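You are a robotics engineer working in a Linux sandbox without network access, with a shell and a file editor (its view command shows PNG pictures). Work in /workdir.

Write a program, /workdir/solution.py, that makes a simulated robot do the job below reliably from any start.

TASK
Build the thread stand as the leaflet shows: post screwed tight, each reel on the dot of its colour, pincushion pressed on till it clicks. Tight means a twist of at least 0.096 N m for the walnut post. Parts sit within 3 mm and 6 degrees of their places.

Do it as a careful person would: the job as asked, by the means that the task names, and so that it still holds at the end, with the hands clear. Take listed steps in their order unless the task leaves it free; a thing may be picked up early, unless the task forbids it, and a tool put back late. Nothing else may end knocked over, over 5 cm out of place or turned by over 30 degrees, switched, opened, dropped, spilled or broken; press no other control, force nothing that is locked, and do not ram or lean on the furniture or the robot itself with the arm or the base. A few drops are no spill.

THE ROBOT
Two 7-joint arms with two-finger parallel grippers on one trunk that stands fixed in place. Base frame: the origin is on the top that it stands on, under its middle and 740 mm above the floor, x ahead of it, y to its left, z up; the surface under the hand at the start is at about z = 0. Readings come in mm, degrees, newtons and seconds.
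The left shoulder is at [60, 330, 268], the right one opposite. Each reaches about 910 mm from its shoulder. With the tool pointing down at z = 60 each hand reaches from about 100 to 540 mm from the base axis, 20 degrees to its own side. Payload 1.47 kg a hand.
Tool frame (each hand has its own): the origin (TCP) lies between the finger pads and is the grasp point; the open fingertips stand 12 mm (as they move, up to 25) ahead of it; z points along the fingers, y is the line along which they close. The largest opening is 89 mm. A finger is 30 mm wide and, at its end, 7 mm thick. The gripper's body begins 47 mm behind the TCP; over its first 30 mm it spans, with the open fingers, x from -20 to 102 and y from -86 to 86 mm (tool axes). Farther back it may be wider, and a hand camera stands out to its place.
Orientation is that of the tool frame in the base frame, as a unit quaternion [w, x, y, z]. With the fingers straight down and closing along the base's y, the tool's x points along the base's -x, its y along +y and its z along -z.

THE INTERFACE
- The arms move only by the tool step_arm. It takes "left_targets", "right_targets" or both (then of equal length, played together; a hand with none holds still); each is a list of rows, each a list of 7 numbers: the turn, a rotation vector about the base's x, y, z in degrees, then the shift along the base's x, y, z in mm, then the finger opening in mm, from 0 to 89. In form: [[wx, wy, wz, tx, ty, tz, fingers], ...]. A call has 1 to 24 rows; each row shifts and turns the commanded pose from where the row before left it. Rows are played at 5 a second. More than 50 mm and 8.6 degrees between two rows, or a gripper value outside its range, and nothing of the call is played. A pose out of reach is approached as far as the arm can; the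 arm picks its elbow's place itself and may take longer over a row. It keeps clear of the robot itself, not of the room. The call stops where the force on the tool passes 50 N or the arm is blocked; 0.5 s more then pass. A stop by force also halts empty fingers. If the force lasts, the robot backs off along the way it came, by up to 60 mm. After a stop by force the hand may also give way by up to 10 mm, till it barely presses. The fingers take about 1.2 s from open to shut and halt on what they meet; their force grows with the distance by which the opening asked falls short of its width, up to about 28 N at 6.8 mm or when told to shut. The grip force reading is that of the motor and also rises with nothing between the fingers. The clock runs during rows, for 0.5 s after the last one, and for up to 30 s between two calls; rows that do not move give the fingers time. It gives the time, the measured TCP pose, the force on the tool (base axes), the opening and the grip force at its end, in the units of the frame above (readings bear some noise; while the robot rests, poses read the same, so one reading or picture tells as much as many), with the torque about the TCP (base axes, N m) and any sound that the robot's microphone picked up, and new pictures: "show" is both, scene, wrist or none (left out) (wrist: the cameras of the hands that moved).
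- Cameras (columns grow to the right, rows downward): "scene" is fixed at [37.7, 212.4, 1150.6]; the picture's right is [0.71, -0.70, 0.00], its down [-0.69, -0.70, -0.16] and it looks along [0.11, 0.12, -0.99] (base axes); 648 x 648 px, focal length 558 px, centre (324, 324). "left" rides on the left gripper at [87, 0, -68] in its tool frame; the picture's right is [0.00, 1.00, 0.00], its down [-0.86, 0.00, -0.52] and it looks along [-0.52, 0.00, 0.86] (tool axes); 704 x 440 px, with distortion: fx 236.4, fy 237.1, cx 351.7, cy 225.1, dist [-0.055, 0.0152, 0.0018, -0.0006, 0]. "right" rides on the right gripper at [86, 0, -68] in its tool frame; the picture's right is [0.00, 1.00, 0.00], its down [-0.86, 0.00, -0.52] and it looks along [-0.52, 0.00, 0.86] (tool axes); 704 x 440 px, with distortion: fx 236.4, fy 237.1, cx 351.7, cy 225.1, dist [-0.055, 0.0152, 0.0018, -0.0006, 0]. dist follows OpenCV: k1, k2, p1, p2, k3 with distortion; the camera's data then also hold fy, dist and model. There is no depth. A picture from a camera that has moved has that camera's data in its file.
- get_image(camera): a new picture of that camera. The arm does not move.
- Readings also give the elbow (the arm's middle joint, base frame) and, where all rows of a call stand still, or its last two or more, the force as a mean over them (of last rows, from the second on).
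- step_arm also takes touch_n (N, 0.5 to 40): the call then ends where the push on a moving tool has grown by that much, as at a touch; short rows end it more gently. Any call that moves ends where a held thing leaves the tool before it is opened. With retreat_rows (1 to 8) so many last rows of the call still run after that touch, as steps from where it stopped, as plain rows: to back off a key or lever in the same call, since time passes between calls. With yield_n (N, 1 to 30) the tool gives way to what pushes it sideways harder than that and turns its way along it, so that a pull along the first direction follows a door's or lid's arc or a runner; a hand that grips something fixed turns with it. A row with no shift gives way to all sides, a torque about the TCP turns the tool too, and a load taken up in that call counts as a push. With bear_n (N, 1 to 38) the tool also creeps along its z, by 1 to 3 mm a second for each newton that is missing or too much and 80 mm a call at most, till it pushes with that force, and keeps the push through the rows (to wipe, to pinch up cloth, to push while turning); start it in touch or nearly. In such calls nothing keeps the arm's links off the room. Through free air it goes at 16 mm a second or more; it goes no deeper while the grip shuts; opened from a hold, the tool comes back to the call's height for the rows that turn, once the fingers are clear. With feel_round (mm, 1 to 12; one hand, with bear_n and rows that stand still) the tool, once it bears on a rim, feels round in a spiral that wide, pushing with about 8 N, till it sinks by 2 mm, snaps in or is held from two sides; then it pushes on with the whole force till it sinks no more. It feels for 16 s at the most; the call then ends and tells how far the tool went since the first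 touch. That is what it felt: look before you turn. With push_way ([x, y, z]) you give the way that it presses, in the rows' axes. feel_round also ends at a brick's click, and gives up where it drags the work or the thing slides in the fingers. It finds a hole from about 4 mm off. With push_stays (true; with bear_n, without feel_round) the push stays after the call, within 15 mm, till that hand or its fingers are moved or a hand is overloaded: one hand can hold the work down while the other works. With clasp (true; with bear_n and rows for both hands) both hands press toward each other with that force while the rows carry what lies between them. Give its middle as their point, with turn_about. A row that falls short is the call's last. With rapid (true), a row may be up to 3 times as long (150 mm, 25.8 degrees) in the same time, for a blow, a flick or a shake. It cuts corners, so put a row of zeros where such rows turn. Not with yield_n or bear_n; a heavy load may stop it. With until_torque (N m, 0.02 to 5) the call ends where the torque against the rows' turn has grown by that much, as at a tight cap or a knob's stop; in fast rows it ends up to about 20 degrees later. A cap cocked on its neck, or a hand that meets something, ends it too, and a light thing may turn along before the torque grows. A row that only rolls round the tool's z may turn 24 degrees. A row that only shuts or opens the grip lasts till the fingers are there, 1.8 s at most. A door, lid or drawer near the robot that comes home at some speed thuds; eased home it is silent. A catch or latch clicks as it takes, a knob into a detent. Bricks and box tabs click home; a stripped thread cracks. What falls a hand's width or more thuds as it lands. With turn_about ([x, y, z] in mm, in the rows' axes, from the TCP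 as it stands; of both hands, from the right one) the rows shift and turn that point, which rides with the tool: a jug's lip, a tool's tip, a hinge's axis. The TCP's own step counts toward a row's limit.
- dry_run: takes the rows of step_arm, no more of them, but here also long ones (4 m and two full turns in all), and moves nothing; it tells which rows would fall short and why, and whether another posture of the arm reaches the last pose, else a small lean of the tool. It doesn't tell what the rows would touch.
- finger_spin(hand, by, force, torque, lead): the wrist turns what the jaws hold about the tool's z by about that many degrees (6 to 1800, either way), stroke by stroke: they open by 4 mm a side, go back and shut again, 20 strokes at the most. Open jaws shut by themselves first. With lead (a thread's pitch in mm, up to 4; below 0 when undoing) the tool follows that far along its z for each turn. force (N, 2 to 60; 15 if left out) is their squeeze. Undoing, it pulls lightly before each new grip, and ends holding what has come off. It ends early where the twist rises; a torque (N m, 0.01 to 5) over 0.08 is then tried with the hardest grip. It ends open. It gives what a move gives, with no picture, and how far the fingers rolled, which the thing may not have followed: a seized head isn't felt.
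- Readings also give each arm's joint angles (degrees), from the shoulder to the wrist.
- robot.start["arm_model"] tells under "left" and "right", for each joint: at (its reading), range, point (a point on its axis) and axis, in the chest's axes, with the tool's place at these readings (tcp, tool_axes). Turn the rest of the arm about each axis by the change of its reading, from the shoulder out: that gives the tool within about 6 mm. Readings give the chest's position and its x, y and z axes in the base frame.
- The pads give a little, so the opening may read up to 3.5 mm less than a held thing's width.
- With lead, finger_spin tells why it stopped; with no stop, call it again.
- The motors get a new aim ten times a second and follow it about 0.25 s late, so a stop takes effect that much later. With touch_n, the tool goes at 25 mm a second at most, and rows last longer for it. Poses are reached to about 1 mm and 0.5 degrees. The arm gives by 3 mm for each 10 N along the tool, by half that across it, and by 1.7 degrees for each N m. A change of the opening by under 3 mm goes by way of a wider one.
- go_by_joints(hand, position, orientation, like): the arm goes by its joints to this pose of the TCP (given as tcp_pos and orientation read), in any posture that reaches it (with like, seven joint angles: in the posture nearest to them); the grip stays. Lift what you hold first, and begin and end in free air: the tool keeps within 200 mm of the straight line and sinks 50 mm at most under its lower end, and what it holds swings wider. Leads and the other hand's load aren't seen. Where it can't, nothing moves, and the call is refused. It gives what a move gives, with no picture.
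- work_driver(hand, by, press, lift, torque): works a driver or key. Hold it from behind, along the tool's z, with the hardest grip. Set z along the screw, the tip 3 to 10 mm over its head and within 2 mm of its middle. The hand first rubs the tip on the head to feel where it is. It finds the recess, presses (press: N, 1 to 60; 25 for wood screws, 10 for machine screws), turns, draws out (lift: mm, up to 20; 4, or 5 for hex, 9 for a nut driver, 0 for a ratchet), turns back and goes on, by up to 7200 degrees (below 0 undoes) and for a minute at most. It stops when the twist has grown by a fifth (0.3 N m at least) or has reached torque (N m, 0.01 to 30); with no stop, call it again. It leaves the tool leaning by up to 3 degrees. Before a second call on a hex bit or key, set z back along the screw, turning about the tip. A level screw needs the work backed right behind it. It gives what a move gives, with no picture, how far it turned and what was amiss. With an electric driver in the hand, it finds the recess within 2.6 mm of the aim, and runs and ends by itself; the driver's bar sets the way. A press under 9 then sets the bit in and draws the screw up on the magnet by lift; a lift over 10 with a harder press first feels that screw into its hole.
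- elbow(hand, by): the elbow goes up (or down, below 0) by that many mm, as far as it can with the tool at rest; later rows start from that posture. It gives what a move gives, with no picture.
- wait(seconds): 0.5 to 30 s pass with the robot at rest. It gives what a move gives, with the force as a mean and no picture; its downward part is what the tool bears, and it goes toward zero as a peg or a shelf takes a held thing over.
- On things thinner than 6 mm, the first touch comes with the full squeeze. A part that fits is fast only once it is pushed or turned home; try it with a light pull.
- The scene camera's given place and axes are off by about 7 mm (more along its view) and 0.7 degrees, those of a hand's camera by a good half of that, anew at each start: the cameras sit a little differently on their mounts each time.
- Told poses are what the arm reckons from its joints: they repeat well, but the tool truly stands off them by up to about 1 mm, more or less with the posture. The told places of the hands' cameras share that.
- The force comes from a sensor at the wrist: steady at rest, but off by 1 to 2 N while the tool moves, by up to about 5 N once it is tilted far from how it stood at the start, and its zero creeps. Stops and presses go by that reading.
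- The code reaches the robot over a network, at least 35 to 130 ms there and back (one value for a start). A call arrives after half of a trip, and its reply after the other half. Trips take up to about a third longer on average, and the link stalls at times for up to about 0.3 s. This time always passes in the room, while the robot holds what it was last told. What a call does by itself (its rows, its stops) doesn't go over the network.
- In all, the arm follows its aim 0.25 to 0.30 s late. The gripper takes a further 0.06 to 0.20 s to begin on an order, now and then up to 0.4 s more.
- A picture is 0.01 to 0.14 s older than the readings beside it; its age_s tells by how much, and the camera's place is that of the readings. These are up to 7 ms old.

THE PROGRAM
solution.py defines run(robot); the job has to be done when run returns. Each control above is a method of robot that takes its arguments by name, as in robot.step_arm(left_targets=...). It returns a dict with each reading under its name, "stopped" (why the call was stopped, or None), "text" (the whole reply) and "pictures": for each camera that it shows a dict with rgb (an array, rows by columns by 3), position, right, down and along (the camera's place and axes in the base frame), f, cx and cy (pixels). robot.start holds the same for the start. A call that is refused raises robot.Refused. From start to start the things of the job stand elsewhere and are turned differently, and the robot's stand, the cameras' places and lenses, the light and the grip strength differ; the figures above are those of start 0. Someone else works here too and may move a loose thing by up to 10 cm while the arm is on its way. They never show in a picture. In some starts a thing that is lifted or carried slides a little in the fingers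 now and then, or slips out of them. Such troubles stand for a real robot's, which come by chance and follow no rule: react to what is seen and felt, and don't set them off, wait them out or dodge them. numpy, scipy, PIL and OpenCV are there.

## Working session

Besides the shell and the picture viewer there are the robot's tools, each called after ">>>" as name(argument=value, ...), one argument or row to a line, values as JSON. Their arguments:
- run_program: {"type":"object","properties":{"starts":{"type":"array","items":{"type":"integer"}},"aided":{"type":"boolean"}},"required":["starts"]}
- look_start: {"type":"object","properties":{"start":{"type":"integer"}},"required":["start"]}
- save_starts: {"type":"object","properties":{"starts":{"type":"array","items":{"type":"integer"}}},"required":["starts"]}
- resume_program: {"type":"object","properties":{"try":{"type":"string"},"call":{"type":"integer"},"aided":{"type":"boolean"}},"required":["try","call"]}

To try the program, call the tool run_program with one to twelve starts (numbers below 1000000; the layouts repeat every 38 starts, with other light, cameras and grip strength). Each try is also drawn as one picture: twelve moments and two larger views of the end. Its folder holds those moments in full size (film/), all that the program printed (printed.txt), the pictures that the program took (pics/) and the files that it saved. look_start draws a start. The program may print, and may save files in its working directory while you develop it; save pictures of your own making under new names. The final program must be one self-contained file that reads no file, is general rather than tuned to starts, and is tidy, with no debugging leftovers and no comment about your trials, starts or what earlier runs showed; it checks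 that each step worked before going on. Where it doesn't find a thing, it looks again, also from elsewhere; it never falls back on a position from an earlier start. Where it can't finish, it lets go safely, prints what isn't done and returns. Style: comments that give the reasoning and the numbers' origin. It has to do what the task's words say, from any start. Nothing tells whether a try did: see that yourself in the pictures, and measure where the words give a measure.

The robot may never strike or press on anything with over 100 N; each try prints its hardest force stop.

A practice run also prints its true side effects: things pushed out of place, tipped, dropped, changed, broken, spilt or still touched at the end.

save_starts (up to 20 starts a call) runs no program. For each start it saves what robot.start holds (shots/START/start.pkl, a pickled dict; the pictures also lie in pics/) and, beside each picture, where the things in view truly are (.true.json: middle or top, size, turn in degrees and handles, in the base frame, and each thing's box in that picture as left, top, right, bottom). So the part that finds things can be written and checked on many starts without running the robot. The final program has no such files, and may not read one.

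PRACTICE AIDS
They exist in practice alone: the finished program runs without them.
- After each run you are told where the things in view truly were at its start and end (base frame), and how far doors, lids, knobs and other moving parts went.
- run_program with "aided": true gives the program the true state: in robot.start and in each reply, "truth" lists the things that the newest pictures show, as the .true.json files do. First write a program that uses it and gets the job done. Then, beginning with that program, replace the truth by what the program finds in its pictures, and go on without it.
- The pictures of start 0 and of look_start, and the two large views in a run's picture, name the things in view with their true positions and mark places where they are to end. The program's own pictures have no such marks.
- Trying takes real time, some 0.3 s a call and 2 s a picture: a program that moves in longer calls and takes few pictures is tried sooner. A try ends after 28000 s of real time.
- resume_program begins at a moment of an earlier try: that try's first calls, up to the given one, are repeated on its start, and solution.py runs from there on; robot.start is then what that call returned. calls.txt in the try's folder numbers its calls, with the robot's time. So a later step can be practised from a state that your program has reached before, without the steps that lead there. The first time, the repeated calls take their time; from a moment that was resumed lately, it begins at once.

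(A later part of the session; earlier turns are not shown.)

View /tmp/a.png

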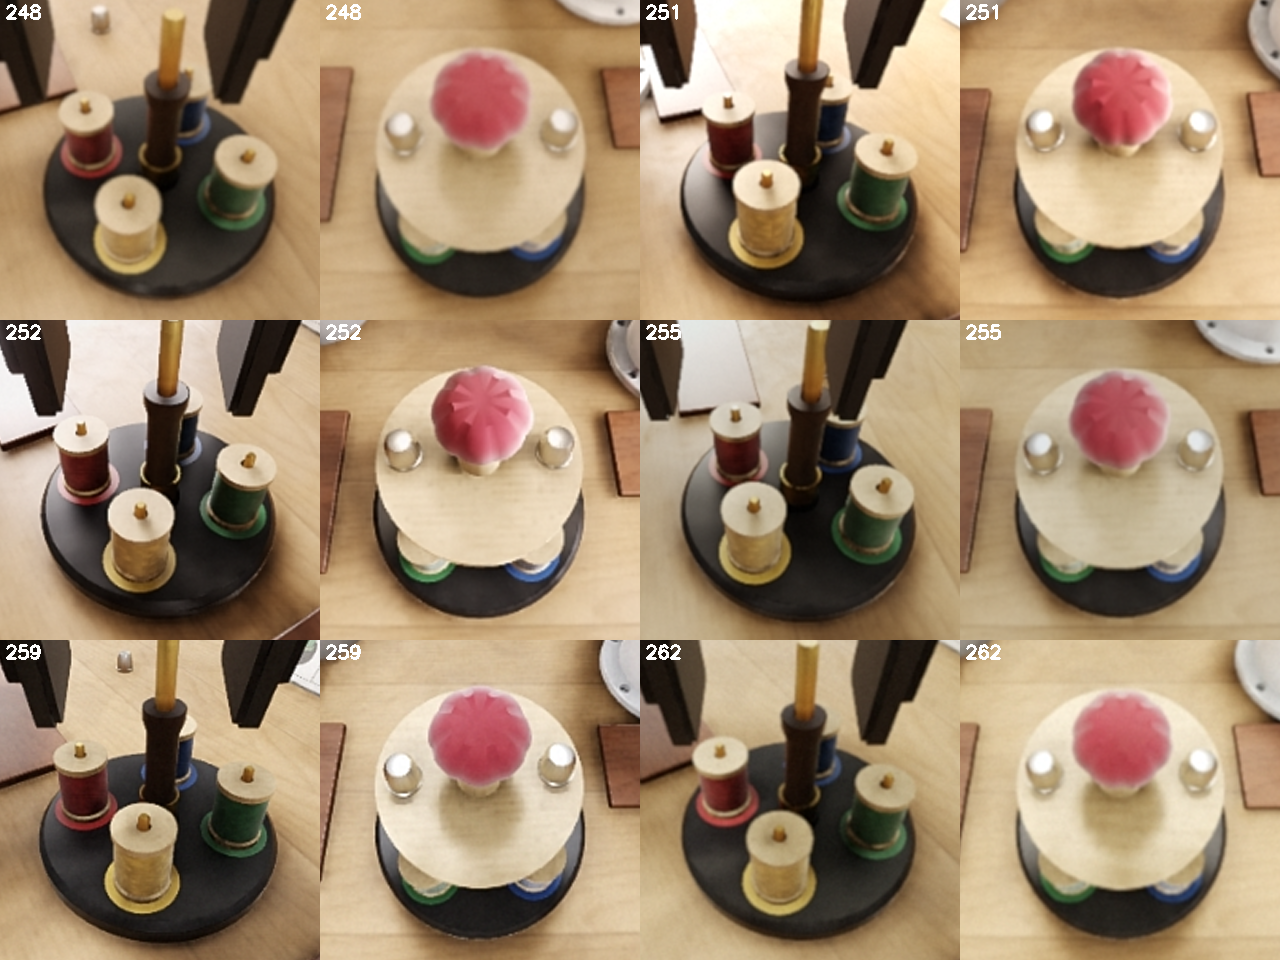

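```bash
cd /workdir; grep -B14 -A6 "573s v51 feel\|573s #[0-9]* v51 feel" runs/022_start248/log.txt | cut -c1-330; echo; tail -32 runs/022_start259/log.txt | cut -c1-360
```

```text
540s #293 v48 tint [7.5 -18.3 -7.5 18.3]
540s #293 v48 neighbour thimble 0.63
541s #295 v49 examine yellow reel 0.76 0.66 [312.7 443.0 22.2] 0.00
541s #295 v49 tint [7.5 -14.8 -7.5 14.8]
545s #297 v49 grip yellow reel 31.20 [-0.1 0.1 0.7]
548s #300 v49 reach True r237 th-44 roll-66 t-10
548s #300 v49 mount yellow reel r237 th-44 roll-66 t-10
552s #303 v50 grasp yellow reel 0.19 0.51 30.80 [1.3 1.5 -9.3] [-0.8 -4.2 -7.6]
552s #303 v50 stand foot 0.77 [-0.7 1.5 -1.1] [-0.1 0.0 -0.1]
558s #306 v51 grasp yellow reel 0.52 0.52 30.80 [-0.2 0.1 0.6] [-0.0 0.0 -0.0]
558s #306 v51 stand foot 0.74 [-0.2 0.1 0.0] [0.1 -0.0 0.1]
561s #308 v51 aim [0.4 0.0 51.6] [0.1 -0.1 -0.0]
563s #309 v51 slide yellow reel [-0.5 0.2 49.2] [-0.6 0.4 1.2] 30.80 stopped in row 5 (left hand): the force 
564s #310 v51 slide yellow reel [0.3 -1.1 49.3] [-0.3 0.0 0.9] 30.80 stopped in row 4 (left hand): the force 
573s #311 v51 feel [0.8 3.4 -0.9] [-0.6 0.0 5.1] left joints allow a turn about the tool's z of: [160.0, -40.0] | the left tool went since the first touch: [0.6, 4.4, -50.3] | stopped in row 3 (left hand): it sank and bears again, or is held from two sides; the commanded pose is now the measured one
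575s #312 v51 slide yellow reel [0.2 -0.3 -0.8] [0.0 0.1 0.9] 30.80 stopped in row 3 (left hand): the force 
578s #315 v52 stand foot 0.74 [0.2 0.0 -0.9] [0.0 -0.1 -0.0]
578s #315 v52 sits yellow reel 0.74 [-1.1 -0.5 2.5] [-0.0 0.0 4.8]
586s #321 v52 reach True r240 th-32 roll33 t-0
586s #322 v52 reach True r345 th-60 roll60 t-0
586s #322 v52 plan tier left True 16.00 0.29 r345 th-60 roll60 t-0

704s #403 v65 stand tier 0.73 [0.2 -0.4 -0.3] [0.1 0.1 0.1]
707s #406 v66 grasp thimble 0.86 0.86 18.30 [-0.3 -0.1 0.2] [0.0 -0.0 -0.0]
707s #406 v66 stand tier 0.77 [0.2 -0.1 -0.2] [0.1 0.1 -0.1]
709s #408 v66 aim [0.7 -0.3 17.5] [0.1 0.3 0.2]
712s #409 v66 slide thimble [-0.2 -0.8 -0.8] [-0.9 -0.2 0.9] 18.30 stopped in row 12 (left hand): the force
716s #412 v67 stand tier 0.78 [0.1 -0.8 -0.7] [0.1 0.1 -0.0]
716s #412 v67 sits thimble 0.67 [-1.2 -0.0 0.4] [0.0 0.0 0.0]
716s #413 v67 reach True r224 th-50 roll50 t0
716s #414 v67 reach True r493 th-68 roll68 t0
716s #414 v67 plan pincushion left True 16.00 0.29 r493 th-68 roll68 t0
724s #417 v68 examine pincushion 0.84 0.77 [240.9 -127.7 31.8] 0.00
726s #419 v69 examine pincushion 0.86 0.82 [240.8 -127.5 31.3] 0.00
730s #421 v69 grip pincushion 44.80 [-0.3 -0.2 0.8]
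732s #424 v69 reach True r224 th-50 roll50 t-0
732s #424 v69 mount pincushion r224 th-50 roll50 t-0
736s #427 v70 grasp pincushion 0.55 0.55 44.80 [1.3 0.2 -1.0] [0.0 0.0 -1.8]
736s #427 v70 stand tier 0.66 [-0.3 0.1 0.2] [0.0 0.1 -0.0]
739s #430 v71 grasp pincushion 0.56 0.56 44.80 [0.9 -0.2 -0.4] [0.0 0.0 -0.2]
739s #430 v71 stand tier 0.67 [-0.2 0.1 0.2] [0.0 0.1 -0.0]
741s #432 v71 aim [-0.0 0.1 15.3] [-0.0 -0.0 0.0]
742s #433 v71 slide pincushion [0.3 -0.4 13.1] [-0.9 0.3 0.6] 44.80 stopped in row 5 (left hand): the force 
744s #434 v71 slide pincushion [0.2 -0.3 13.1] [-1.1 0.1 0.5] 44.80 stopped in row 4 (left hand): the force 
753s #435 v71 feel [0.3 4.0 3.9] [-0.7 1.4 6.9] left joints allow a turn about the tool's z of: [290.0, -120.0] | the left tool went since the first touch: [-0.2, 4.2, -9.0] | stopped in row 3 (left hand): it sank and bears again, or is held from two sides; the commanded pose is now the measured one
754s #436 v71 slide pincushion [0.0 0.0 3.9] [-0.8 0.0 0.6] 44.40 stopped in row 4 (left hand): the force 
756s #437 v71 press 10 [205.2 161.3 167.6] [-3.0 3.0 8.7] left joints allow a turn about the tool's z of: [290.0, -120.0]
758s #438 v71 WIDTH pincushion 44.80 60.10 [205.1 161.5 167.5] 
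760s #439 v71 WIDTH pincushion 60.10 45.20 [205.4 159.0 169.0] 
760s #439 v71 SOUND heard: snap
762s #440 v71 press 16 [205.7 158.7 168.9] [-3.3 0.9 15.3] left joints allow a turn about the tool's z of: [290.0, -120.0]
766s #443 v72 stand tier 0.84 [0.1 -0.0 -0.2] [0.0 0.1 -0.0]
766s #443 v72 sits pincushion 0.84 [-0.7 0.4 0.0] [-0.0 0.0 0.0]
779s #449 v72 END [] cpu 286.53
```

```bash
cd /workdir; grep -h "feel\|press\|slide pincushion\|aim" runs/0{16,17,19,20,22}_*/log.txt | grep -B1 "slide pincushion\|feel\|press" | cut -c1-110 | grep -v "^--" | awk '{$1="";$2="";$3="";print}' | head -150
```

```text
   aim [0.3 -0.2 15.5] [0.0 -0.1 0.1]
   slide pincushion [-0.3 -0.1 13.1] [-0.4 0.3 1.2] 44.80 stopped in row 5 (right hand): the force
   slide pincushion [0.8 0.5 0.6] [-0.2 0.5 1.2] 44.80 stopped in row 10 (right hand): the forc
   aim [-0.1 -0.1 8.9] [0.0 -0.1 -0.1]
   feel [-1.3 -0.7 -2.5] [-0.9 0.6 6.4] left joints allow a turn about the tool's z of: [260.0, -18
   aim [-0.5 -0.3 51.8] [-0.1 0.3 0.5]
   feel [-2.2 -1.0 -0.3] [-0.9 -0.6 3.2] left joints allow a turn about the tool's z of: [200.0, -1
   aim [0.2 -0.7 16.0] [0.2 -0.4 0.2]
   slide pincushion [-0.6 0.4 10.9] [-0.9 0.3 0.2] 45.10 stopped in row 5 (left hand): the force
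   slide pincushion [-0.3 0.3 11.0] [-1.3 0.1 1.1] 45.10 stopped in row 4 (left hand): the force
   feel [-1.0 0.8 -0.3] [-2.4 0.9 4.7] left joints allow a turn about the tool's z of: [280.0, -190
   slide pincushion [0.1 0.0 -0.3] [-0.8 -0.3 0.7] 45.10 stopped in row 3 (left hand): the force
   aim [-0.1 0.7 52.1] [-0.3 0.4 -0.1]
   feel [0.4 0.8 15.5] [0.5 0.6 -0.2] left joints allow a turn about the tool's z of: [360.0, 0.0]
   aim [-0.3 0.3 14.5] [-0.0 0.1 0.3]
   slide pincushion [0.1 -0.4 14.0] [0.6 0.0 0.8] 45.20 stopped in row 4 (right hand): the force
   slide pincushion [0.0 -0.3 14.0] [0.6 -0.1 0.9] 45.20 stopped in row 5 (right hand): the force
   feel [-1.4 1.5 1.5] [0.4 -1.7 5.8] right joints allow a turn about the tool's z of: [220.0, -140
   slide pincushion [0.0 0.0 1.5] [0.5 -0.1 0.8] 45.20 stopped in row 4 (right hand): the force
   aim [0.1 0.9 15.7] [0.1 0.2 0.0]
   slide pincushion [0.4 -0.6 13.9] [-0.5 -0.3 -0.7] 44.80 stopped in row 4 (left hand): the force
   slide pincushion [-0.2 -0.1 2.3] [-1.2 -0.2 0.6] 44.80 stopped in row 10 (left hand): the force
   aim [0.4 0.2 15.2] [-0.0 -0.0 -0.2]
   slide pincushion [-0.4 -0.2 0.4] [-1.0 0.5 -0.9] 45.50 stopped in row 11 (right hand): the forc
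   aim [-0.7 0.6 15.0] [-0.1 0.2 0.3]
   slide pincushion [-0.0 -0.4 12.8] [0.1 0.1 0.9] 44.70 stopped in row 4 (left hand): the force
   slide pincushion [0.6 -0.1 12.7] [0.0 0.1 0.8] 44.70 stopped in row 4 (left hand): the force
   feel [-0.6 3.7 2.4] [-0.5 0.2 6.2] left joints allow a turn about the tool's z of: [270.0, -190.
   slide pincushion [0.0 -0.9 1.9] [0.2 -0.8 0.0] 44.70 stopped in row 4 (left hand): the force
   press 10 [247.0 202.5 164.2] [-2.2 0.1 8.4] left joints allow a turn about the tool's z of: [270
   press 16 [247.7 201.1 164.4] [-4.7 0.8 15.0] left joints allow a turn about the tool's z of: [27
   aim [0.3 -0.7 14.9] [-0.0 0.1 -0.1]
   slide pincushion [-0.5 0.5 11.4] [-0.8 -0.3 -0.1] 44.70 stopped in row 5 (left hand): the force
   slide pincushion [-0.9 -0.1 0.4] [-2.5 0.1 -1.7] 44.70 stopped in row 9 (left hand): the force
   aim [0.5 0.3 14.7] [-0.0 0.1 -0.1]
   slide pincushion [-0.2 -0.2 11.7] [-0.3 0.8 0.6] 45.10 stopped in row 5 (left hand): the force
   slide pincushion [0.0 0.0 11.6] [-0.5 0.7 0.9] 45.10 stopped in row 4 (left hand): the force
   feel [-0.5 0.3 0.1] [-0.4 1.4 4.9] left joints allow a turn about the tool's z of: [290.0, -190.
   slide pincushion [0.0 0.0 0.1] [-0.2 0.1 0.6] 45.10 stopped in row 3 (left hand): the force
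   aim [-0.4 0.6 39.7] [0.3 -0.1 -0.2]
   feel [-1.2 0.5 0.4] [-1.1 0.5 2.7] left joints allow a turn about the tool's z of: [300.0, -170.
   aim [0.6 -0.2 14.9] [-0.1 -0.0 -0.2]
   slide pincushion [-0.9 -0.6 0.3] [-0.1 -0.5 -0.6] 44.70 stopped in row 10 (right hand): the forc
   aim [-0.8 -0.1 15.0] [-0.0 0.1 -0.1]
   slide pincushion [0.9 0.0 12.9] [-0.8 -0.6 0.9] 44.90 stopped in row 5 (right hand): the force
   slide pincushion [-0.3 -0.3 12.6] [-0.9 -0.9 0.7] 44.90 stopped in row 4 (right hand): the force
   feel [-1.7 -1.0 0.2] [-0.4 -0.8 5.8] right joints allow a turn about the tool's z of: [130.0, -2
   slide pincushion [0.2 0.1 0.2] [-0.8 -0.1 0.8] 44.90 stopped in row 3 (right hand): the force
   aim [0.5 -0.0 14.6] [-0.0 -0.0 0.0]
   slide pincushion [-0.1 0.8 12.9] [0.1 0.6 0.2] 45.20 stopped in row 4 (left hand): the force
   slide pincushion [0.2 -0.5 13.2] [-0.2 1.2 0.5] 45.20 stopped in row 4 (left hand): the force
   feel [1.1 2.8 3.5] [-0.5 1.2 6.7] left joints allow a turn about the tool's z of: [270.0, -200.0
   slide pincushion [0.0 0.0 3.4] [-0.4 0.7 0.6] 45.20 stopped in row 4 (left hand): the force
   press 10 [289.8 211.4 165.8] [-4.4 2.4 8.5] left joints allow a turn about the tool's z of: [270
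   press 16 [290.4 209.8 166.3] [-6.0 -0.3 14.8] left joints allow a turn about the tool's z of: [2
   aim [-0.3 0.2 9.1] [-0.1 -0.0 -0.0]
   feel [0.7 3.0 2.3] [1.3 -0.8 7.7] right joints allow a turn about the tool's z of: [50.0, -290.0
   aim [0.8 -0.6 15.6] [-0.1 0.4 0.2]
   slide pincushion [0.2 -0.3 0.2] [1.8 -0.6 -0.6] 45.60 stopped in row 11 (right hand): the forc
   aim [0.0 -0.1 15.9] [-0.1 -0.0 0.0]
   slide pincushion [-0.4 0.1 11.5] [-0.8 0.0 -0.6] 45.60 stopped in row 6 (left hand): the force
   slide pincushion [0.8 -0.4 11.0] [-0.5 0.1 -1.3] 45.60 stopped in row 5 (left hand): the force
   feel [-0.4 -0.2 0.1] [-2.5 1.0 2.6] left joints allow a turn about the tool's z of: [280.0, -190
   slide pincushion [0.0 0.0 0.1] [-1.4 0.5 0.1] 45.60 stopped in row 3 (left hand): the force
   aim [-0.3 0.1 14.9] [-0.1 0.1 -0.1]
   slide pincushion [0.2 0.0 11.4] [-1.4 -0.1 0.3] 44.80 stopped in row 5 (right hand): the force
   slide pincushion [-0.0 -0.1 11.4] [-1.4 -0.5 0.4] 44.80 stopped in row 5 (right hand): the force
   feel [-0.9 -0.3 0.0] [-1.5 -0.8 4.7] right joints allow a turn about the tool's z of: [140.0, -2
   slide pincushion [0.2 0.1 0.0] [-1.6 -0.8 0.8] 44.80 stopped in row 3 (right hand): the force
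   aim [0.5 -0.8 14.9] [0.4 -0.1 -0.0]
   slide pincushion [-0.3 0.6 14.8] [0.5 -1.1 0.0] 45.20 stopped in row 4 (right hand): the force
   slide pincushion [-0.2 0.4 14.8] [0.1 -0.6 0.8] 45.20 stopped in row 4 (right hand): the force
   feel [-2.7 0.6 1.8] [0.8 -1.2 6.0] right joints allow a turn about the tool's z of: [180.0, -4
   slide pincushion [0.1 0.0 1.8] [1.1 -1.0 -0.1] 45.20 stopped in row 4 (right hand): the force
   aim [-0.4 0.3 15.2] [0.0 -0.0 0.0]
   slide pincushion [-0.2 0.0 12.4] [-1.2 1.0 0.6] 44.90 stopped in row 5 (left hand): the force
   slide pincushion [-0.0 0.1 12.2] [-1.3 0.8 0.7] 44.90 stopped in row 4 (left hand): the force
   feel [-1.2 0.6 0.2] [-2.3 2.4 5.2] left joints allow a turn about the tool's z of: [290.0, -190.
   slide pincushion [0.2 -0.2 0.2] [-1.4 0.8 0.7] 44.90 stopped in row 3 (left hand): the force
   aim [0.0 -0.1 15.1] [0.0 0.1 -0.1]
   slide pincushion [0.0 0.1 1.1] [-0.7 -0.4 -1.2] 44.70 stopped in row 11 (right hand): the forc
   aim [0.3 -0.0 14.6] [-0.0 0.1 0.0]
   slide pincushion [-0.1 -0.5 1.0] [0.5 -1.9 -0.2] 45.30 stopped in row 10 (left hand): the force
   aim [-0.4 0.2 15.8] [-0.1 -0.1 -0.0]
   slide pincushion [-0.2 0.1 12.5] [-0.7 -0.2 0.7] 45.10 stopped in row 5 (right hand): the forc
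   slide pincushion [-0.2 0.1 11.2] [-0.4 -0.4 -0.4] 45.10 stopped in row 4 (right hand): the for
   feel [-0.8 0.4 0.6] [-3.9 -0.7 3.6] right joints allow a turn about the tool's z of: [130.0, -
   slide pincushion [0.0 0.0 0.6] [-0.4 -0.3 0.9] 45.10 stopped in row 3 (right hand): the force
   aim [-0.2 0.1 15.3] [0.1 0.1 0.5]
   slide pincushion [0.2 0.0 7.4] [-1.5 -0.3 -1.0] 45.60 stopped in row 7 (left hand): the force
   slide pincushion [-0.6 0.2 0.2] [-1.3 0.5 0.2] 45.60 stopped in row 7 (left hand): the force
   aim [-0.0 -0.3 14.7] [0.3 0.1 -0.1]
   slide pincushion [-0.2 0.1 11.2] [-0.2 0.3 -0.3] 44.80 stopped in row 5 (left hand): the force
   slide pincushion [-0.1 0.4 0.2] [-0.8 -0.3 1.4] 44.80 stopped in row 9 (left hand): the force
   aim [-0.1 -0.0 16.3] [-0.1 -0.2 -0.1]
   slide pincushion [0.5 0.1 12.7] [0.0 0.7 0.0] 45.60 stopped in row 5 (left hand): the force
   slide pincushion [-0.1 0.2 10.5] [-0.8 1.1 -0.8] 45.60 stopped in row 5 (left hand): the force
   feel [-0.9 0.1 0.1] [-1.6 1.9 3.0] left joints allow a turn about the tool's z of: [250.0, -130.
   slide pincushion [0.0 0.0 0.1] [0.0 0.5 0.2] 45.60 stopped in row 3 (left hand): the force
   aim [0.2 0.1 14.6] [0.0 0.1 -0.3]
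   slide pincushion [0.4 0.0 13.3] [-0.3 -0.3 0.4] 45.70 stopped in row 4 (right hand): the force
   slide pincushion [-1.3 -0.3 0.9] [-2.1 -1.0 -1.3] 45.70 stopped in row 10 (right hand): the forc
   aim [0.4 0.0 51.6] [0.1 -0.1 -0.0]
   feel [0.8 3.4 -0.9] [-0.6 0.0 5.1] left joints allow a turn about the tool's z of: [160.0, -40.0
   aim [-0.0 0.0 15.5] [0.1 -0.0 -0.3]
   slide pincushion [-0.1 0.3 12.6] [-1.0 0.5 0.5] 44.80 stopped in row 5 (left hand): the force
   slide pincushion [-0.1 0.0 12.2] [-0.8 0.1 0.1] 44.80 stopped in row 4 (left hand): the force
   feel [-0.8 0.3 0.7] [-1.6 1.2 3.7] left joints allow a turn about the tool's z of: [270.0, -190.
   slide pincushion [-0.2 0.0 0.7] [-2.4 0.1 0.9] 44.80 stopped in row 3 (left hand): the force
   aim [0.2 0.3 14.8] [0.0 -0.0 -0.0]
   slide pincushion [-0.6 -0.3 11.8] [-0.9 0.4 0.4] 45.20 stopped in row 5 (left hand): the force
   slide pincushion [-0.3 0.0 11.8] [-1.1 0.5 0.3] 45.20 stopped in row 4 (left hand): the force
   feel [-1.2 0.5 0.7] [-1.9 1.0 4.0] left joints allow a turn about the tool's z of: [290.0, -190.
   slide pincushion [0.2 -0.2 0.7] [-0.5 -0.4 0.4] 45.20 stopped in row 3 (left hand): the force
   aim [0.4 -0.4 14.9] [-0.1 -0.1 0.1]
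   slide pincushion [-0.5 0.4 11.2] [1.4 0.5 -1.2] 45.10 stopped in row 5 (left hand): the force
   slide pincushion [-0.6 0.2 0.6] [1.5 0.7 -2.3] 45.10 stopped in row 9 (left hand): the force
   aim [-0.1 0.1 15.4] [-0.2 -0.1 -0.2]
   slide pincushion [0.0 -0.2 12.3] [-0.6 1.0 0.1] 45.60 stopped in row 5 (left hand): the force
   slide pincushion [-0.2 0.1 12.0] [-0.8 1.5 0.0] 45.60 stopped in row 4 (left hand): the force
   feel [-1.1 0.3 0.7] [-2.1 1.7 3.2] left joints allow a turn about the tool's z of: [280.0, -160.
   slide pincushion [0.1 0.0 0.6] [-0.4 0.8 0.1] 45.60 stopped in row 3 (left hand): the force
   aim [-0.0 0.1 15.3] [-0.0 -0.0 0.0]
   slide pincushion [0.3 -0.4 13.1] [-0.9 0.3 0.6] 44.80 stopped in row 5 (left hand): the force
   slide pincushion [0.2 -0.3 13.1] [-1.1 0.1 0.5] 44.80 stopped in row 4 (left hand): the force
   feel [0.3 4.0 3.9] [-0.7 1.4 6.9] left joints allow a turn about the tool's z of: [290.0, -120.0
   slide pincushion [0.0 0.0 3.9] [-0.8 0.0 0.6] 44.40 stopped in row 4 (left hand): the force
   press 10 [205.2 161.3 167.6] [-3.0 3.0 8.7] left joints allow a turn about the tool's z of: [290
   press 16 [205.7 158.7 168.9] [-3.3 0.9 15.3] left joints allow a turn about the tool's z of: [29
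   aim [0.5 0.1 15.5] [0.1 0.0 -0.0]
   slide pincushion [-0.0 0.4 11.7] [-0.5 0.6 0.9] 45.10 stopped in row 5 (left hand): the force
   slide pincushion [-0.4 0.1 0.2] [-1.2 2.0 -0.9] 45.10 stopped in row 9 (left hand): the force
```

```bash
cd /workdir; awk '{t=$1+0} t>=425 && t<=580' runs/022_start251/log.txt | cut -c1-200; echo; awk '{t=$1+0} t>=355 && t<=430' runs/022_start262/log.txt | cut -c1-200;  echo; awk '{t=$1+0} t>=525 && t<=640' runs/022_start262/log.txt | cut -c1-200
```

```text
430s #233 v39 reach True r368 th-33 roll-107 t-10
430s #234 v39 reach True r244 th30 roll-30 t-10
430s #234 v39 plan red reel left False 16.00 1.43 r244 th30 roll-30 t-10
433s #237 v40 examine red reel 0.78 0.71 [268.0 451.9 19.7] 0.00
433s #237 v40 tint [-58.8 -17.5 58.8 17.5]
433s #237 v40 neighbour thimble 0.45
435s #239 v41 examine red reel 0.78 0.74 [269.5 451.5 22.5] 0.00
435s #239 v41 tint [-55.5 -18.3 55.5 18.3]
439s #241 v41 grip red reel 31.60 [-0.1 -0.2 0.1]
442s #244 v41 reach True r368 th-33 roll-107 t-10
442s #244 v41 set down red reel r368 th-33 roll-107 t-10 [368.6 128.8 44.0]
447s #246 v41 WIDTH red reel 31.60 6.80 [367.8 128.6 74.4] 
447s #247 v42 grasp red reel 0.00 0.00 6.80 [-0.1 -0.1 0.1] [-0.0 0.0 0.0]
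449s #248 v42 WIDTH red reel 6.80 0.00 [368.0 128.9 74.5] stopped in row 1 (left hand): the held thing left the tool; the commanded pose is now the 
449s #248 v42 set [-0.6 0.1 30.5] [0.0 -0.1 -0.2] stopped in row 1 (left hand): the held thing left the tool; 
480s #262 v42 reach True r524 th79 roll91 t0
480s #263 v42 reach True r554 th56 roll94 t0
480s #263 v42 plan red reel right True 16.00 0.87 r554 th56 roll94 t0
484s #266 v43 examine red reel 0.64 0.64 [367.8 119.1 15.2] 90.90
484s #266 v43 tint [-62.3 -13.7 62.3 13.7]
484s #266 v43 SETBACK the red reel does not lie as it seemed
496s #273 v43 reach True r520 th80 roll110 t-31
496s #274 v43 reach True r532 th55 roll22 t60
496s #274 v43 plan red reel right True 16.00 1.49 r532 th55 roll22 t60
500s #277 v44 examine red reel 0.71 0.64 [367.8 118.9 16.1] 90.05
500s #277 v44 tint [-69.4 -10.4 69.4 10.4]
502s #279 v45 examine red reel 0.66 0.60 [367.8 120.9 13.3] 92.12
502s #279 v45 tint [-74.5 -10.2 74.5 10.2]
506s #281 v45 grip red reel 31.20 [0.2 0.4 0.3]
509s #283 v45 SETBACK the red reel is not held so that it can be put on
512s #286 v45 reach True r561 th57 roll63 t-28
512s #286 v45 set down red reel r561 th57 roll63 t-28 [362.8 142.5 35.9]
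516s #289 v46 grasp red reel 0.59 0.59 31.20 [-2.4 0.1 1.3] [-0.0 0.0 -0.1]
521s #291 v46 set [0.0 -0.2 -1.4] [0.4 0.4 0.7] stopped in row 12 (right hand): the force on the tool change
524s #294 v46 reach True r524 th79 roll91 t0
524s #295 v46 reach True r556 th56 roll94 t0
524s #295 v46 plan red reel right True 16.00 0.87 r556 th56 roll94 t0
532s #298 v47 examine red reel 0.86 0.79 [368.4 132.6 20.5] 0.00
532s #298 v47 tint [-53.6 -7.0 53.6 7.0]
534s #300 v48 examine red reel 0.83 0.74 [368.1 132.4 20.7] 0.00
534s #300 v48 tint [-46.5 -5.7 46.5 5.7]
537s #302 v48 grip red reel 31.20 [0.3 0.3 0.6]
540s #305 v48 reach True r524 th79 roll91 t-0
540s #305 v48 mount red reel r524 th79 roll91 t-0
544s #308 v49 grasp red reel 0.77 0.77 31.20 [-0.4 0.1 0.7] [0.0 -0.0 0.0]
544s #308 v49 stand foot 0.88 [0.3 -1.0 -0.5] [-0.2 -0.1 -0.2]
549s #311 v50 grasp red reel 0.81 0.81 31.20 [0.0 -0.0 0.5] [0.0 0.0 -0.0]
549s #311 v50 stand foot 0.87 [-0.1 -0.1 0.1] [-0.0 -0.1 0.1]
551s #313 v50 aim [-0.2 -0.0 52.4] [-0.1 0.1 -0.1]
558s #315 v50 slide red reel [0.1 0.3 0.7] [0.6 0.3 0.7] 31.20 stopped in row 5 (right hand): the force
561s #318 v51 stand foot 0.85 [0.1 0.2 -0.0] [-0.1 -0.2 0.1]
561s #318 v51 sits red reel 0.85 [-0.3 0.2 1.6] [-0.0 0.0 0.2]
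576s #325 v51 reach True r239 th-66 roll-44 t-18
576s #326 v51 reach True r180 th93 roll-18 t-18
576s #326 v51 plan yellow reel left True 16.00 0.91 r180 th93 roll-18 t-18
580s #329 v52 examine yellow reel 0.75 0.68 [49.1 506.4 20.9] 0.00
580s #329 v52 tint [5.3 -14.1 -5.3 14.1]

359s #181 v28 spin [0.6 0.1 -4.2] fingers rolled: 536.0 | strokes: 6 | stopped: the twist at the wrist rose to the torque asked for
362s #184 v29 stand foot 0.85 [0.1 -0.1 -0.1] [-0.1 -0.2 -0.1]
362s #184 v29 sits post 0.73 [-0.5 0.4 0.6] [0.0 0.0 -0.0]
372s #190 v29 reach True r489 th69 roll-109 t-10
372s #191 v29 reach True r517 th94 roll116 t-10
372s #191 v29 plan green reel right True 16.00 0.67 r517 th94 roll116 t-10
377s #194 v30 examine green reel 0.91 0.84 [28.2 185.9 20.4] 0.00
377s #194 v30 tint [28.2 -2.0 -28.2 2.0]
379s #196 v31 examine green reel 0.88 0.78 [27.5 185.5 21.8] 0.00
379s #196 v31 tint [30.5 -3.1 -30.5 3.1]
383s #198 v31 grip green reel 31.20 [-0.4 0.0 -0.3]
385s #201 v31 dry right hand would fall short: row 7 (row 7: the arm would meet the robot's body; short by 14.0 mm and 8.0 degrees; another posture of the arm reaches the last pose)
385s #202 v31 dry right hand would fall short: row 8 (row 8: the arm would meet the other arm; short by 4.0 mm and 4.0 degrees; another posture of the arm reaches the last pose)
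385s #202 v31 reach False r489 th69 roll-109 t-10
385s #203 v31 dry right hand would fall short: row 8 (row 8: the arm would meet the robot's body; short by 8.0 mm and 8.0 degrees; another posture of the arm reaches the last pose)
385s #204 v31 dry right hand would fall short: row 9 (row 9: the arm would meet the other arm; short by 14.0 mm and 14.0 degrees; another posture of the arm reaches the last pose)
385s #204 v31 reach False r490 th69 roll-89 t-10
385s #205 v31 dry right hand would fall short: row 8 (row 8: the arm would meet the robot's body; short by 8.0 mm and 8.0 degrees; another posture of the arm reaches the last pose)
385s #206 v31 dry right hand would fall short: row 9 (row 9: the arm would meet the other arm; short by 6.0 mm and 6.0 degrees; another posture of the arm reaches the last pose)
385s #206 v31 reach False r490 th69 roll-79 t-10
385s #207 v31 dry right hand would fall short: row 7 (row 7: the arm would meet the robot's body; short by 14.0 mm and 8.0 degrees; another posture of the arm reaches the last pose)
385s #208 v31 dry right hand would fall short: row 8 (row 8: the arm would meet the other arm; short by 4.0 mm and 4.0 degrees; another posture of the arm reaches the last pose)
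385s #208 v31 reach False r489 th69 roll-129 t-10
385s #209 v31 dry right hand would fall short: row 7 (row 7: the arm would meet the robot's body; short by 26.0 mm and 8.0 degrees; another posture of the arm reaches the last pose)
385s #210 v31 dry right hand would fall short: row 8 (row 8: the arm would meet the other arm; short by 10.0 mm and 12.0 degrees; another posture of the arm reaches the last pose)
385s #210 v31 reach False r488 th69 roll-139 t-10
385s #211 v31 dry right hand would fall short: row 8 (row 8: the arm would meet the robot's body; short by 15.0 mm and 5.0 degrees; another posture of the arm reaches the last pose)
385s #212 v31 dry right hand would fall short: row 10 (row 10: the arm would meet the other arm; short by 18.0 mm and 17.0 degrees; another posture of the arm reaches the last pose)
385s #212 v31 reach False r490 th69 roll-69 t-10
385s #213 v31 dry right hand would fall short: row 7 (row 7: the arm would meet the robot's body; short by 10.0 mm and 14.0 degrees; another posture of the arm reaches the last pose)
385s #214 v31 dry right hand would fall short: row 8 (row 8: the arm would meet the other arm; short by 8.0 mm and 10.0 degrees; another posture of the arm reaches the last pose)
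385s #214 v31 reach False r488 th69 roll-149 t-10
385s #215 v31 dry right hand would fall short: row 8 (row 8: the arm would meet the robot's body; short by 12.0 mm and 14.0 degrees; another posture of the arm reaches the last pose)
385s #216 v31 dry right hand would fall short: row 9 (row 9: the arm would meet the other arm; short by 9.0 mm and 9.0 degrees; another posture of the arm reaches the last pose)
385s #216 v31 reach False r489 th69 roll-109 t-10
385s #217 v31 dry right hand would fall short: row 8 (row 8: the arm would meet the robot's body; short by 8.0 mm and 8.0 degrees; another posture of the arm reaches the last pose)
385s #218 v31 dry right hand would fall short: row 9 (row 9: the arm would meet the other arm; short by 13.0 mm and 13.0 degrees; another posture of the arm reaches the last pose)
385s #218 v31 reach False r490 th69 roll-89 t-10
385s #219 v31 dry right hand would fall short: row 8 (row 8: the arm would meet the robot's body; short by 8.0 mm and 8.0 degrees; another posture of the arm reaches the last pose)
385s #220 v31 dry right hand would fall short: row 9 (row 9: the arm would meet the other arm; short by 5.0 mm and 5.0 degrees; another posture of the arm reaches the last pose)
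385s #220 v31 reach False r490 th69 roll-79 t-10
385s #221 v31 dry right hand would fall short: row 9 (row 9: the arm would meet the robot's body; short by 11.0 mm and 10.0 degrees; another posture of the arm reaches the last pose)
385s #222 v31 dry right hand would fall short: row 10 (row 10: the arm would meet the other arm; short by 16.0 mm and 15.0 degrees; another posture of the arm reaches the last pose)
385s #222 v31 reach False r490 th69 roll-69 t-10
385s #223 v31 dry right hand would fall short: row 8 (row 8: the arm would meet the robot's body; short by 14.0 mm and 4.0 degrees; another posture of the arm reaches the last pose)
385s #224 v31 dry right hand would fall short: row 10 (row 10: the arm would meet the other arm; short by 18.0 mm and 16.0 degrees; another posture of the arm reaches the last pose)
385s #224 v31 reach False r491 th69 roll-59 t-10
385s #225 v31 dry right hand would fall short: row 7 (row 7: the arm would meet the robot's body; short by 14.0 mm and 8.0 degrees; another posture of the arm reaches the last pose)
385s #226 v31 dry right hand would fall short: row 9 (row 9: the arm would meet the other arm; short by 15.0 mm and 18.0 degrees; another posture of the arm reaches the last pose)
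385s #226 v31 reach False r489 th69 roll-129 t-10
385s #227 v31 dry right hand would fall short: row 7 (row 7: the arm would meet the robot's body; short by 14.0 mm and 8.0 degrees; another posture of the arm reaches the last pose)
385s #228 v31 dry right hand would fall short: row 9 (row 9: the arm would meet the other arm; short by 14.0 mm and 18.0 degrees; another posture of the arm reaches the last pose)
385s #228 v31 reach False r488 th69 roll-139 t-10
385s #229 v31 dry right hand would fall short: row 7 (row 7: the arm would meet the robot's body; short by 24.0 mm and 14.0 degrees; another posture of the arm reaches the last pose)
385s #230 v31 dry right hand would fall short: row 8 (row 8: the arm would meet the other arm; short by 6.0 mm and 7.0 degrees; another posture of the arm reaches the last pose)
385s #230 v31 reach False r488 th69 roll-149 t-10
385s #231 v31 dry right hand would fall short: row 9 (row 9: the arm would meet the other arm; short by 24.0 mm and 9.0 degrees; another posture of the arm reaches the last pose)
385s #232 v31 dry right hand would fall short: row 10 (row 10: the arm would meet the other arm; short by 17.0 mm and 15.0 degrees; another posture of the arm reaches the last pose)
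385s #232 v31 reach False r491 th69 roll-59 t-10
385s #233 v31 dry right hand would fall short: row 7 (row 7: the arm would meet the robot's body; short by 10.0 mm and 14.0 degrees; another posture of the arm reaches the last pose)
385s #234 v31 dry right hand would fall short: row 8 (row 8: the arm would meet the other arm; short by 13.0 mm and 18.0 degrees; another posture of the arm reaches the last pose)
385s #234 v31 reach False r488 th69 roll-159 t-10
385s #235 v31 dry right hand would fall short: row 7 (row 7: the arm would meet the robot's body; short by 10.0 mm and 14.0 degrees; another posture of the arm reaches the last pose)
385s #236 v31 dry right hand would fall short: row 8 (row 8: the arm would meet the other arm; short by 11.0 mm and 15.0 degrees; another posture of the arm reaches the last pose)
385s #236 v31 reach False r488 th69 roll-159 t-10
385s #236 v31 SETBACK the green reel is not held so that it can be put on
400s #239 v31 dry right hand would fall short: row 2 (row 2: the arm would meet the other arm; short by 15.0 mm and 4.0 degrees; another posture of the arm reaches the last pose)
400s #239 v31 reach False r649 th64 roll76 t-10
400s #240 v31 dry right hand would fall short: row 2 (row 2: the arm would meet the other arm; short by 26.0 mm and 4.0 degrees; another posture of the arm reaches the last pose)
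400s #240 v31 reach False r648 th64 roll96 t-10
400s #241 v31 reach True r468 th55 roll5 t-10
400s #241 v31 set down green reel r468 th55 roll5 t-10 [330.9 51.6 44.6]
405s #244 v32 grasp green reel 0.66 0.66 31.20 [1.0 -0.9 -0.1] [0.0 -0.0 -0.0]
409s #246 v32 set [0.3 0.8 0.9] [-0.5 0.1 -0.1] stopped in row 10 (right hand): the force on the tool change
412s #249 v32 reach True r489 th69 roll-109 t-10
412s #250 v32 reach True r468 th55 roll-10 t-10
412s #250 v32 plan green reel right True 16.00 0.59 r468 th55 roll-10 t-10
419s #253 v33 examine green reel 0.88 0.81 [328.5 49.5 20.0] 0.00
419s #253 v33 tint [28.0 0.6 -28.0 -0.6]
421s #255 v34 examine green reel 0.84 0.74 [329.3 49.9 21.6] 0.00
421s #255 v34 tint [30.7 2.4 -30.7 -2.4]
424s #257 v34 grip green reel 31.90 [-0.7 -0.2 -0.3]
427s #260 v34 reach True r489 th69 roll-109 t-10
427s #260 v34 mount green reel r489 th69 roll-109 t-10
430s #263 v35 grasp green reel 0.65 0.65 31.90 [0.1 -0.1 0.0] [-0.0 -0.0 0.0]
430s #263 v35 stand foot 0.86 [0.2 0.1 -0.3] [-0.1 0.0 0.1]

527s #320 v42 reach True r538 th79 roll91 t0
527s #321 v42 dry right hand would fall short: row 9 (row 9: the arm is stretched; short by 10.0 mm and 4.0 degrees; another posture of the arm reaches the last pose)
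527s #322 v42 reach True r676 th72 roll-72 t0
527s #322 v42 plan red reel right True 16.00 0.87 r676 th72 roll-72 t0
527s #323 v42 dry right hand would fall short: row 9 (row 9: the arm is stretched; short by 10.0 mm and 4.0 degrees; another posture of the arm reaches the last pose)
530s #326 v43 examine red reel 0.81 0.74 [266.2 313.4 20.9] 0.00
530s #326 v43 tint [-39.4 -4.6 39.4 4.6]
530s #326 v43 neighbour yellow reel 0.71
532s #328 v44 examine red reel 0.77 0.68 [266.6 313.4 22.6] 0.00
532s #328 v44 tint [-39.2 -2.5 39.2 2.5]
536s #330 v44 grip red reel 30.70 [-0.7 -0.1 -0.4]
539s #332 v44 WIDTH red reel 30.70 28.80 [266.9 313.4 89.4] 
539s #333 v44 dry right hand would fall short: row 16 (row 16: the arm would meet the other arm; short by 6.0 mm and 7.0 degrees; another posture of the arm reaches the last pose)
539s #334 v44 dry right hand would fall short: row 13 (row 13: the arm would meet the other arm; short by 3.0 mm and 4.0 degrees; another posture of the arm reaches the last pose)
539s #334 v44 reach False r538 th79 roll91 t-0
539s #335 v44 dry right hand would fall short: row 15 (row 15: the arm would meet the other arm; short by 30.0 mm and 6.0 degrees; another posture of the arm reaches the last pose)
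539s #336 v44 dry right hand would fall short: row 13 (row 13: the arm would meet the other arm; short by 6.0 mm and 7.0 degrees; another posture of the arm reaches the last pose)
539s #336 v44 reach False r538 th79 roll101 t-0
539s #337 v44 reach True r538 th79 roll-79 t-0
539s #337 v44 mount red reel r538 th79 roll-79 t-0
541s #339 v44 WIDTH red reel 28.80 0.00 [267.3 312.4 89.4] stopped in row 1 (right hand): the held thing left the tool; the commanded pose is now the
541s #339 v44 SETBACK the right arm stopped on its way: stopped in row 1 (right hand): the held thing left the tool; the commanded pose is now the measured one
544s #342 v44 dry right hand would fall short: row 3 (row 3: the arm is stretched; short by 19.0 mm and 0.0 degrees; another posture of the arm reaches the last pose)
544s #343 v44 dry right hand would fall short: row 3 (row 3: the arm is stretched; short by 10.0 mm and 0.0 degrees; another posture of the arm reaches the last pose)
581s #369 v49 stand foot 0.79 [0.2 -0.6 0.0] [-0.1 -0.0 -0.0]
581s #369 v49 on pin red reel 0.13 [4.4 4.9 -3.7]
581s #369 v49 found red reel  0.80 [293.2 308.9 14.5] 88.74 [-69.8 -10.6 69.8 10.6]
612s #375 v49 reach True r359 th-31 roll-49 t60
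612s #376 v49 reach True r240 th-5 roll-11 t-18
612s #376 v49 plan red reel left False 16.00 1.70 r240 th-5 roll-11 t-18
615s #379 v50 examine red reel 0.75 0.68 [292.6 308.4 15.9] 90.20
615s #379 v50 tint [-55.3 -5.3 55.3 5.3]
617s #381 v51 examine red reel 0.79 0.77 [293.2 308.2 16.8] 90.25
617s #381 v51 tint [-46.2 -1.7 46.2 1.7]
621s #383 v51 grip red reel 31.90 [0.1 0.7 -0.0]
624s #386 v51 reach True r360 th-31 roll-49 t60
624s #386 v51 set down red reel r360 th-31 roll-49 t60 [367.7 142.9 32.6]
628s #389 v52 grasp red reel 0.58 0.70 31.90 [0.3 0.5 2.7] [-0.0 0.6 0.1]
632s #391 v52 set [-0.3 -0.1 1.3] [0.7 0.2 0.4] stopped in row 10 (left hand): the force on the tool changed
```

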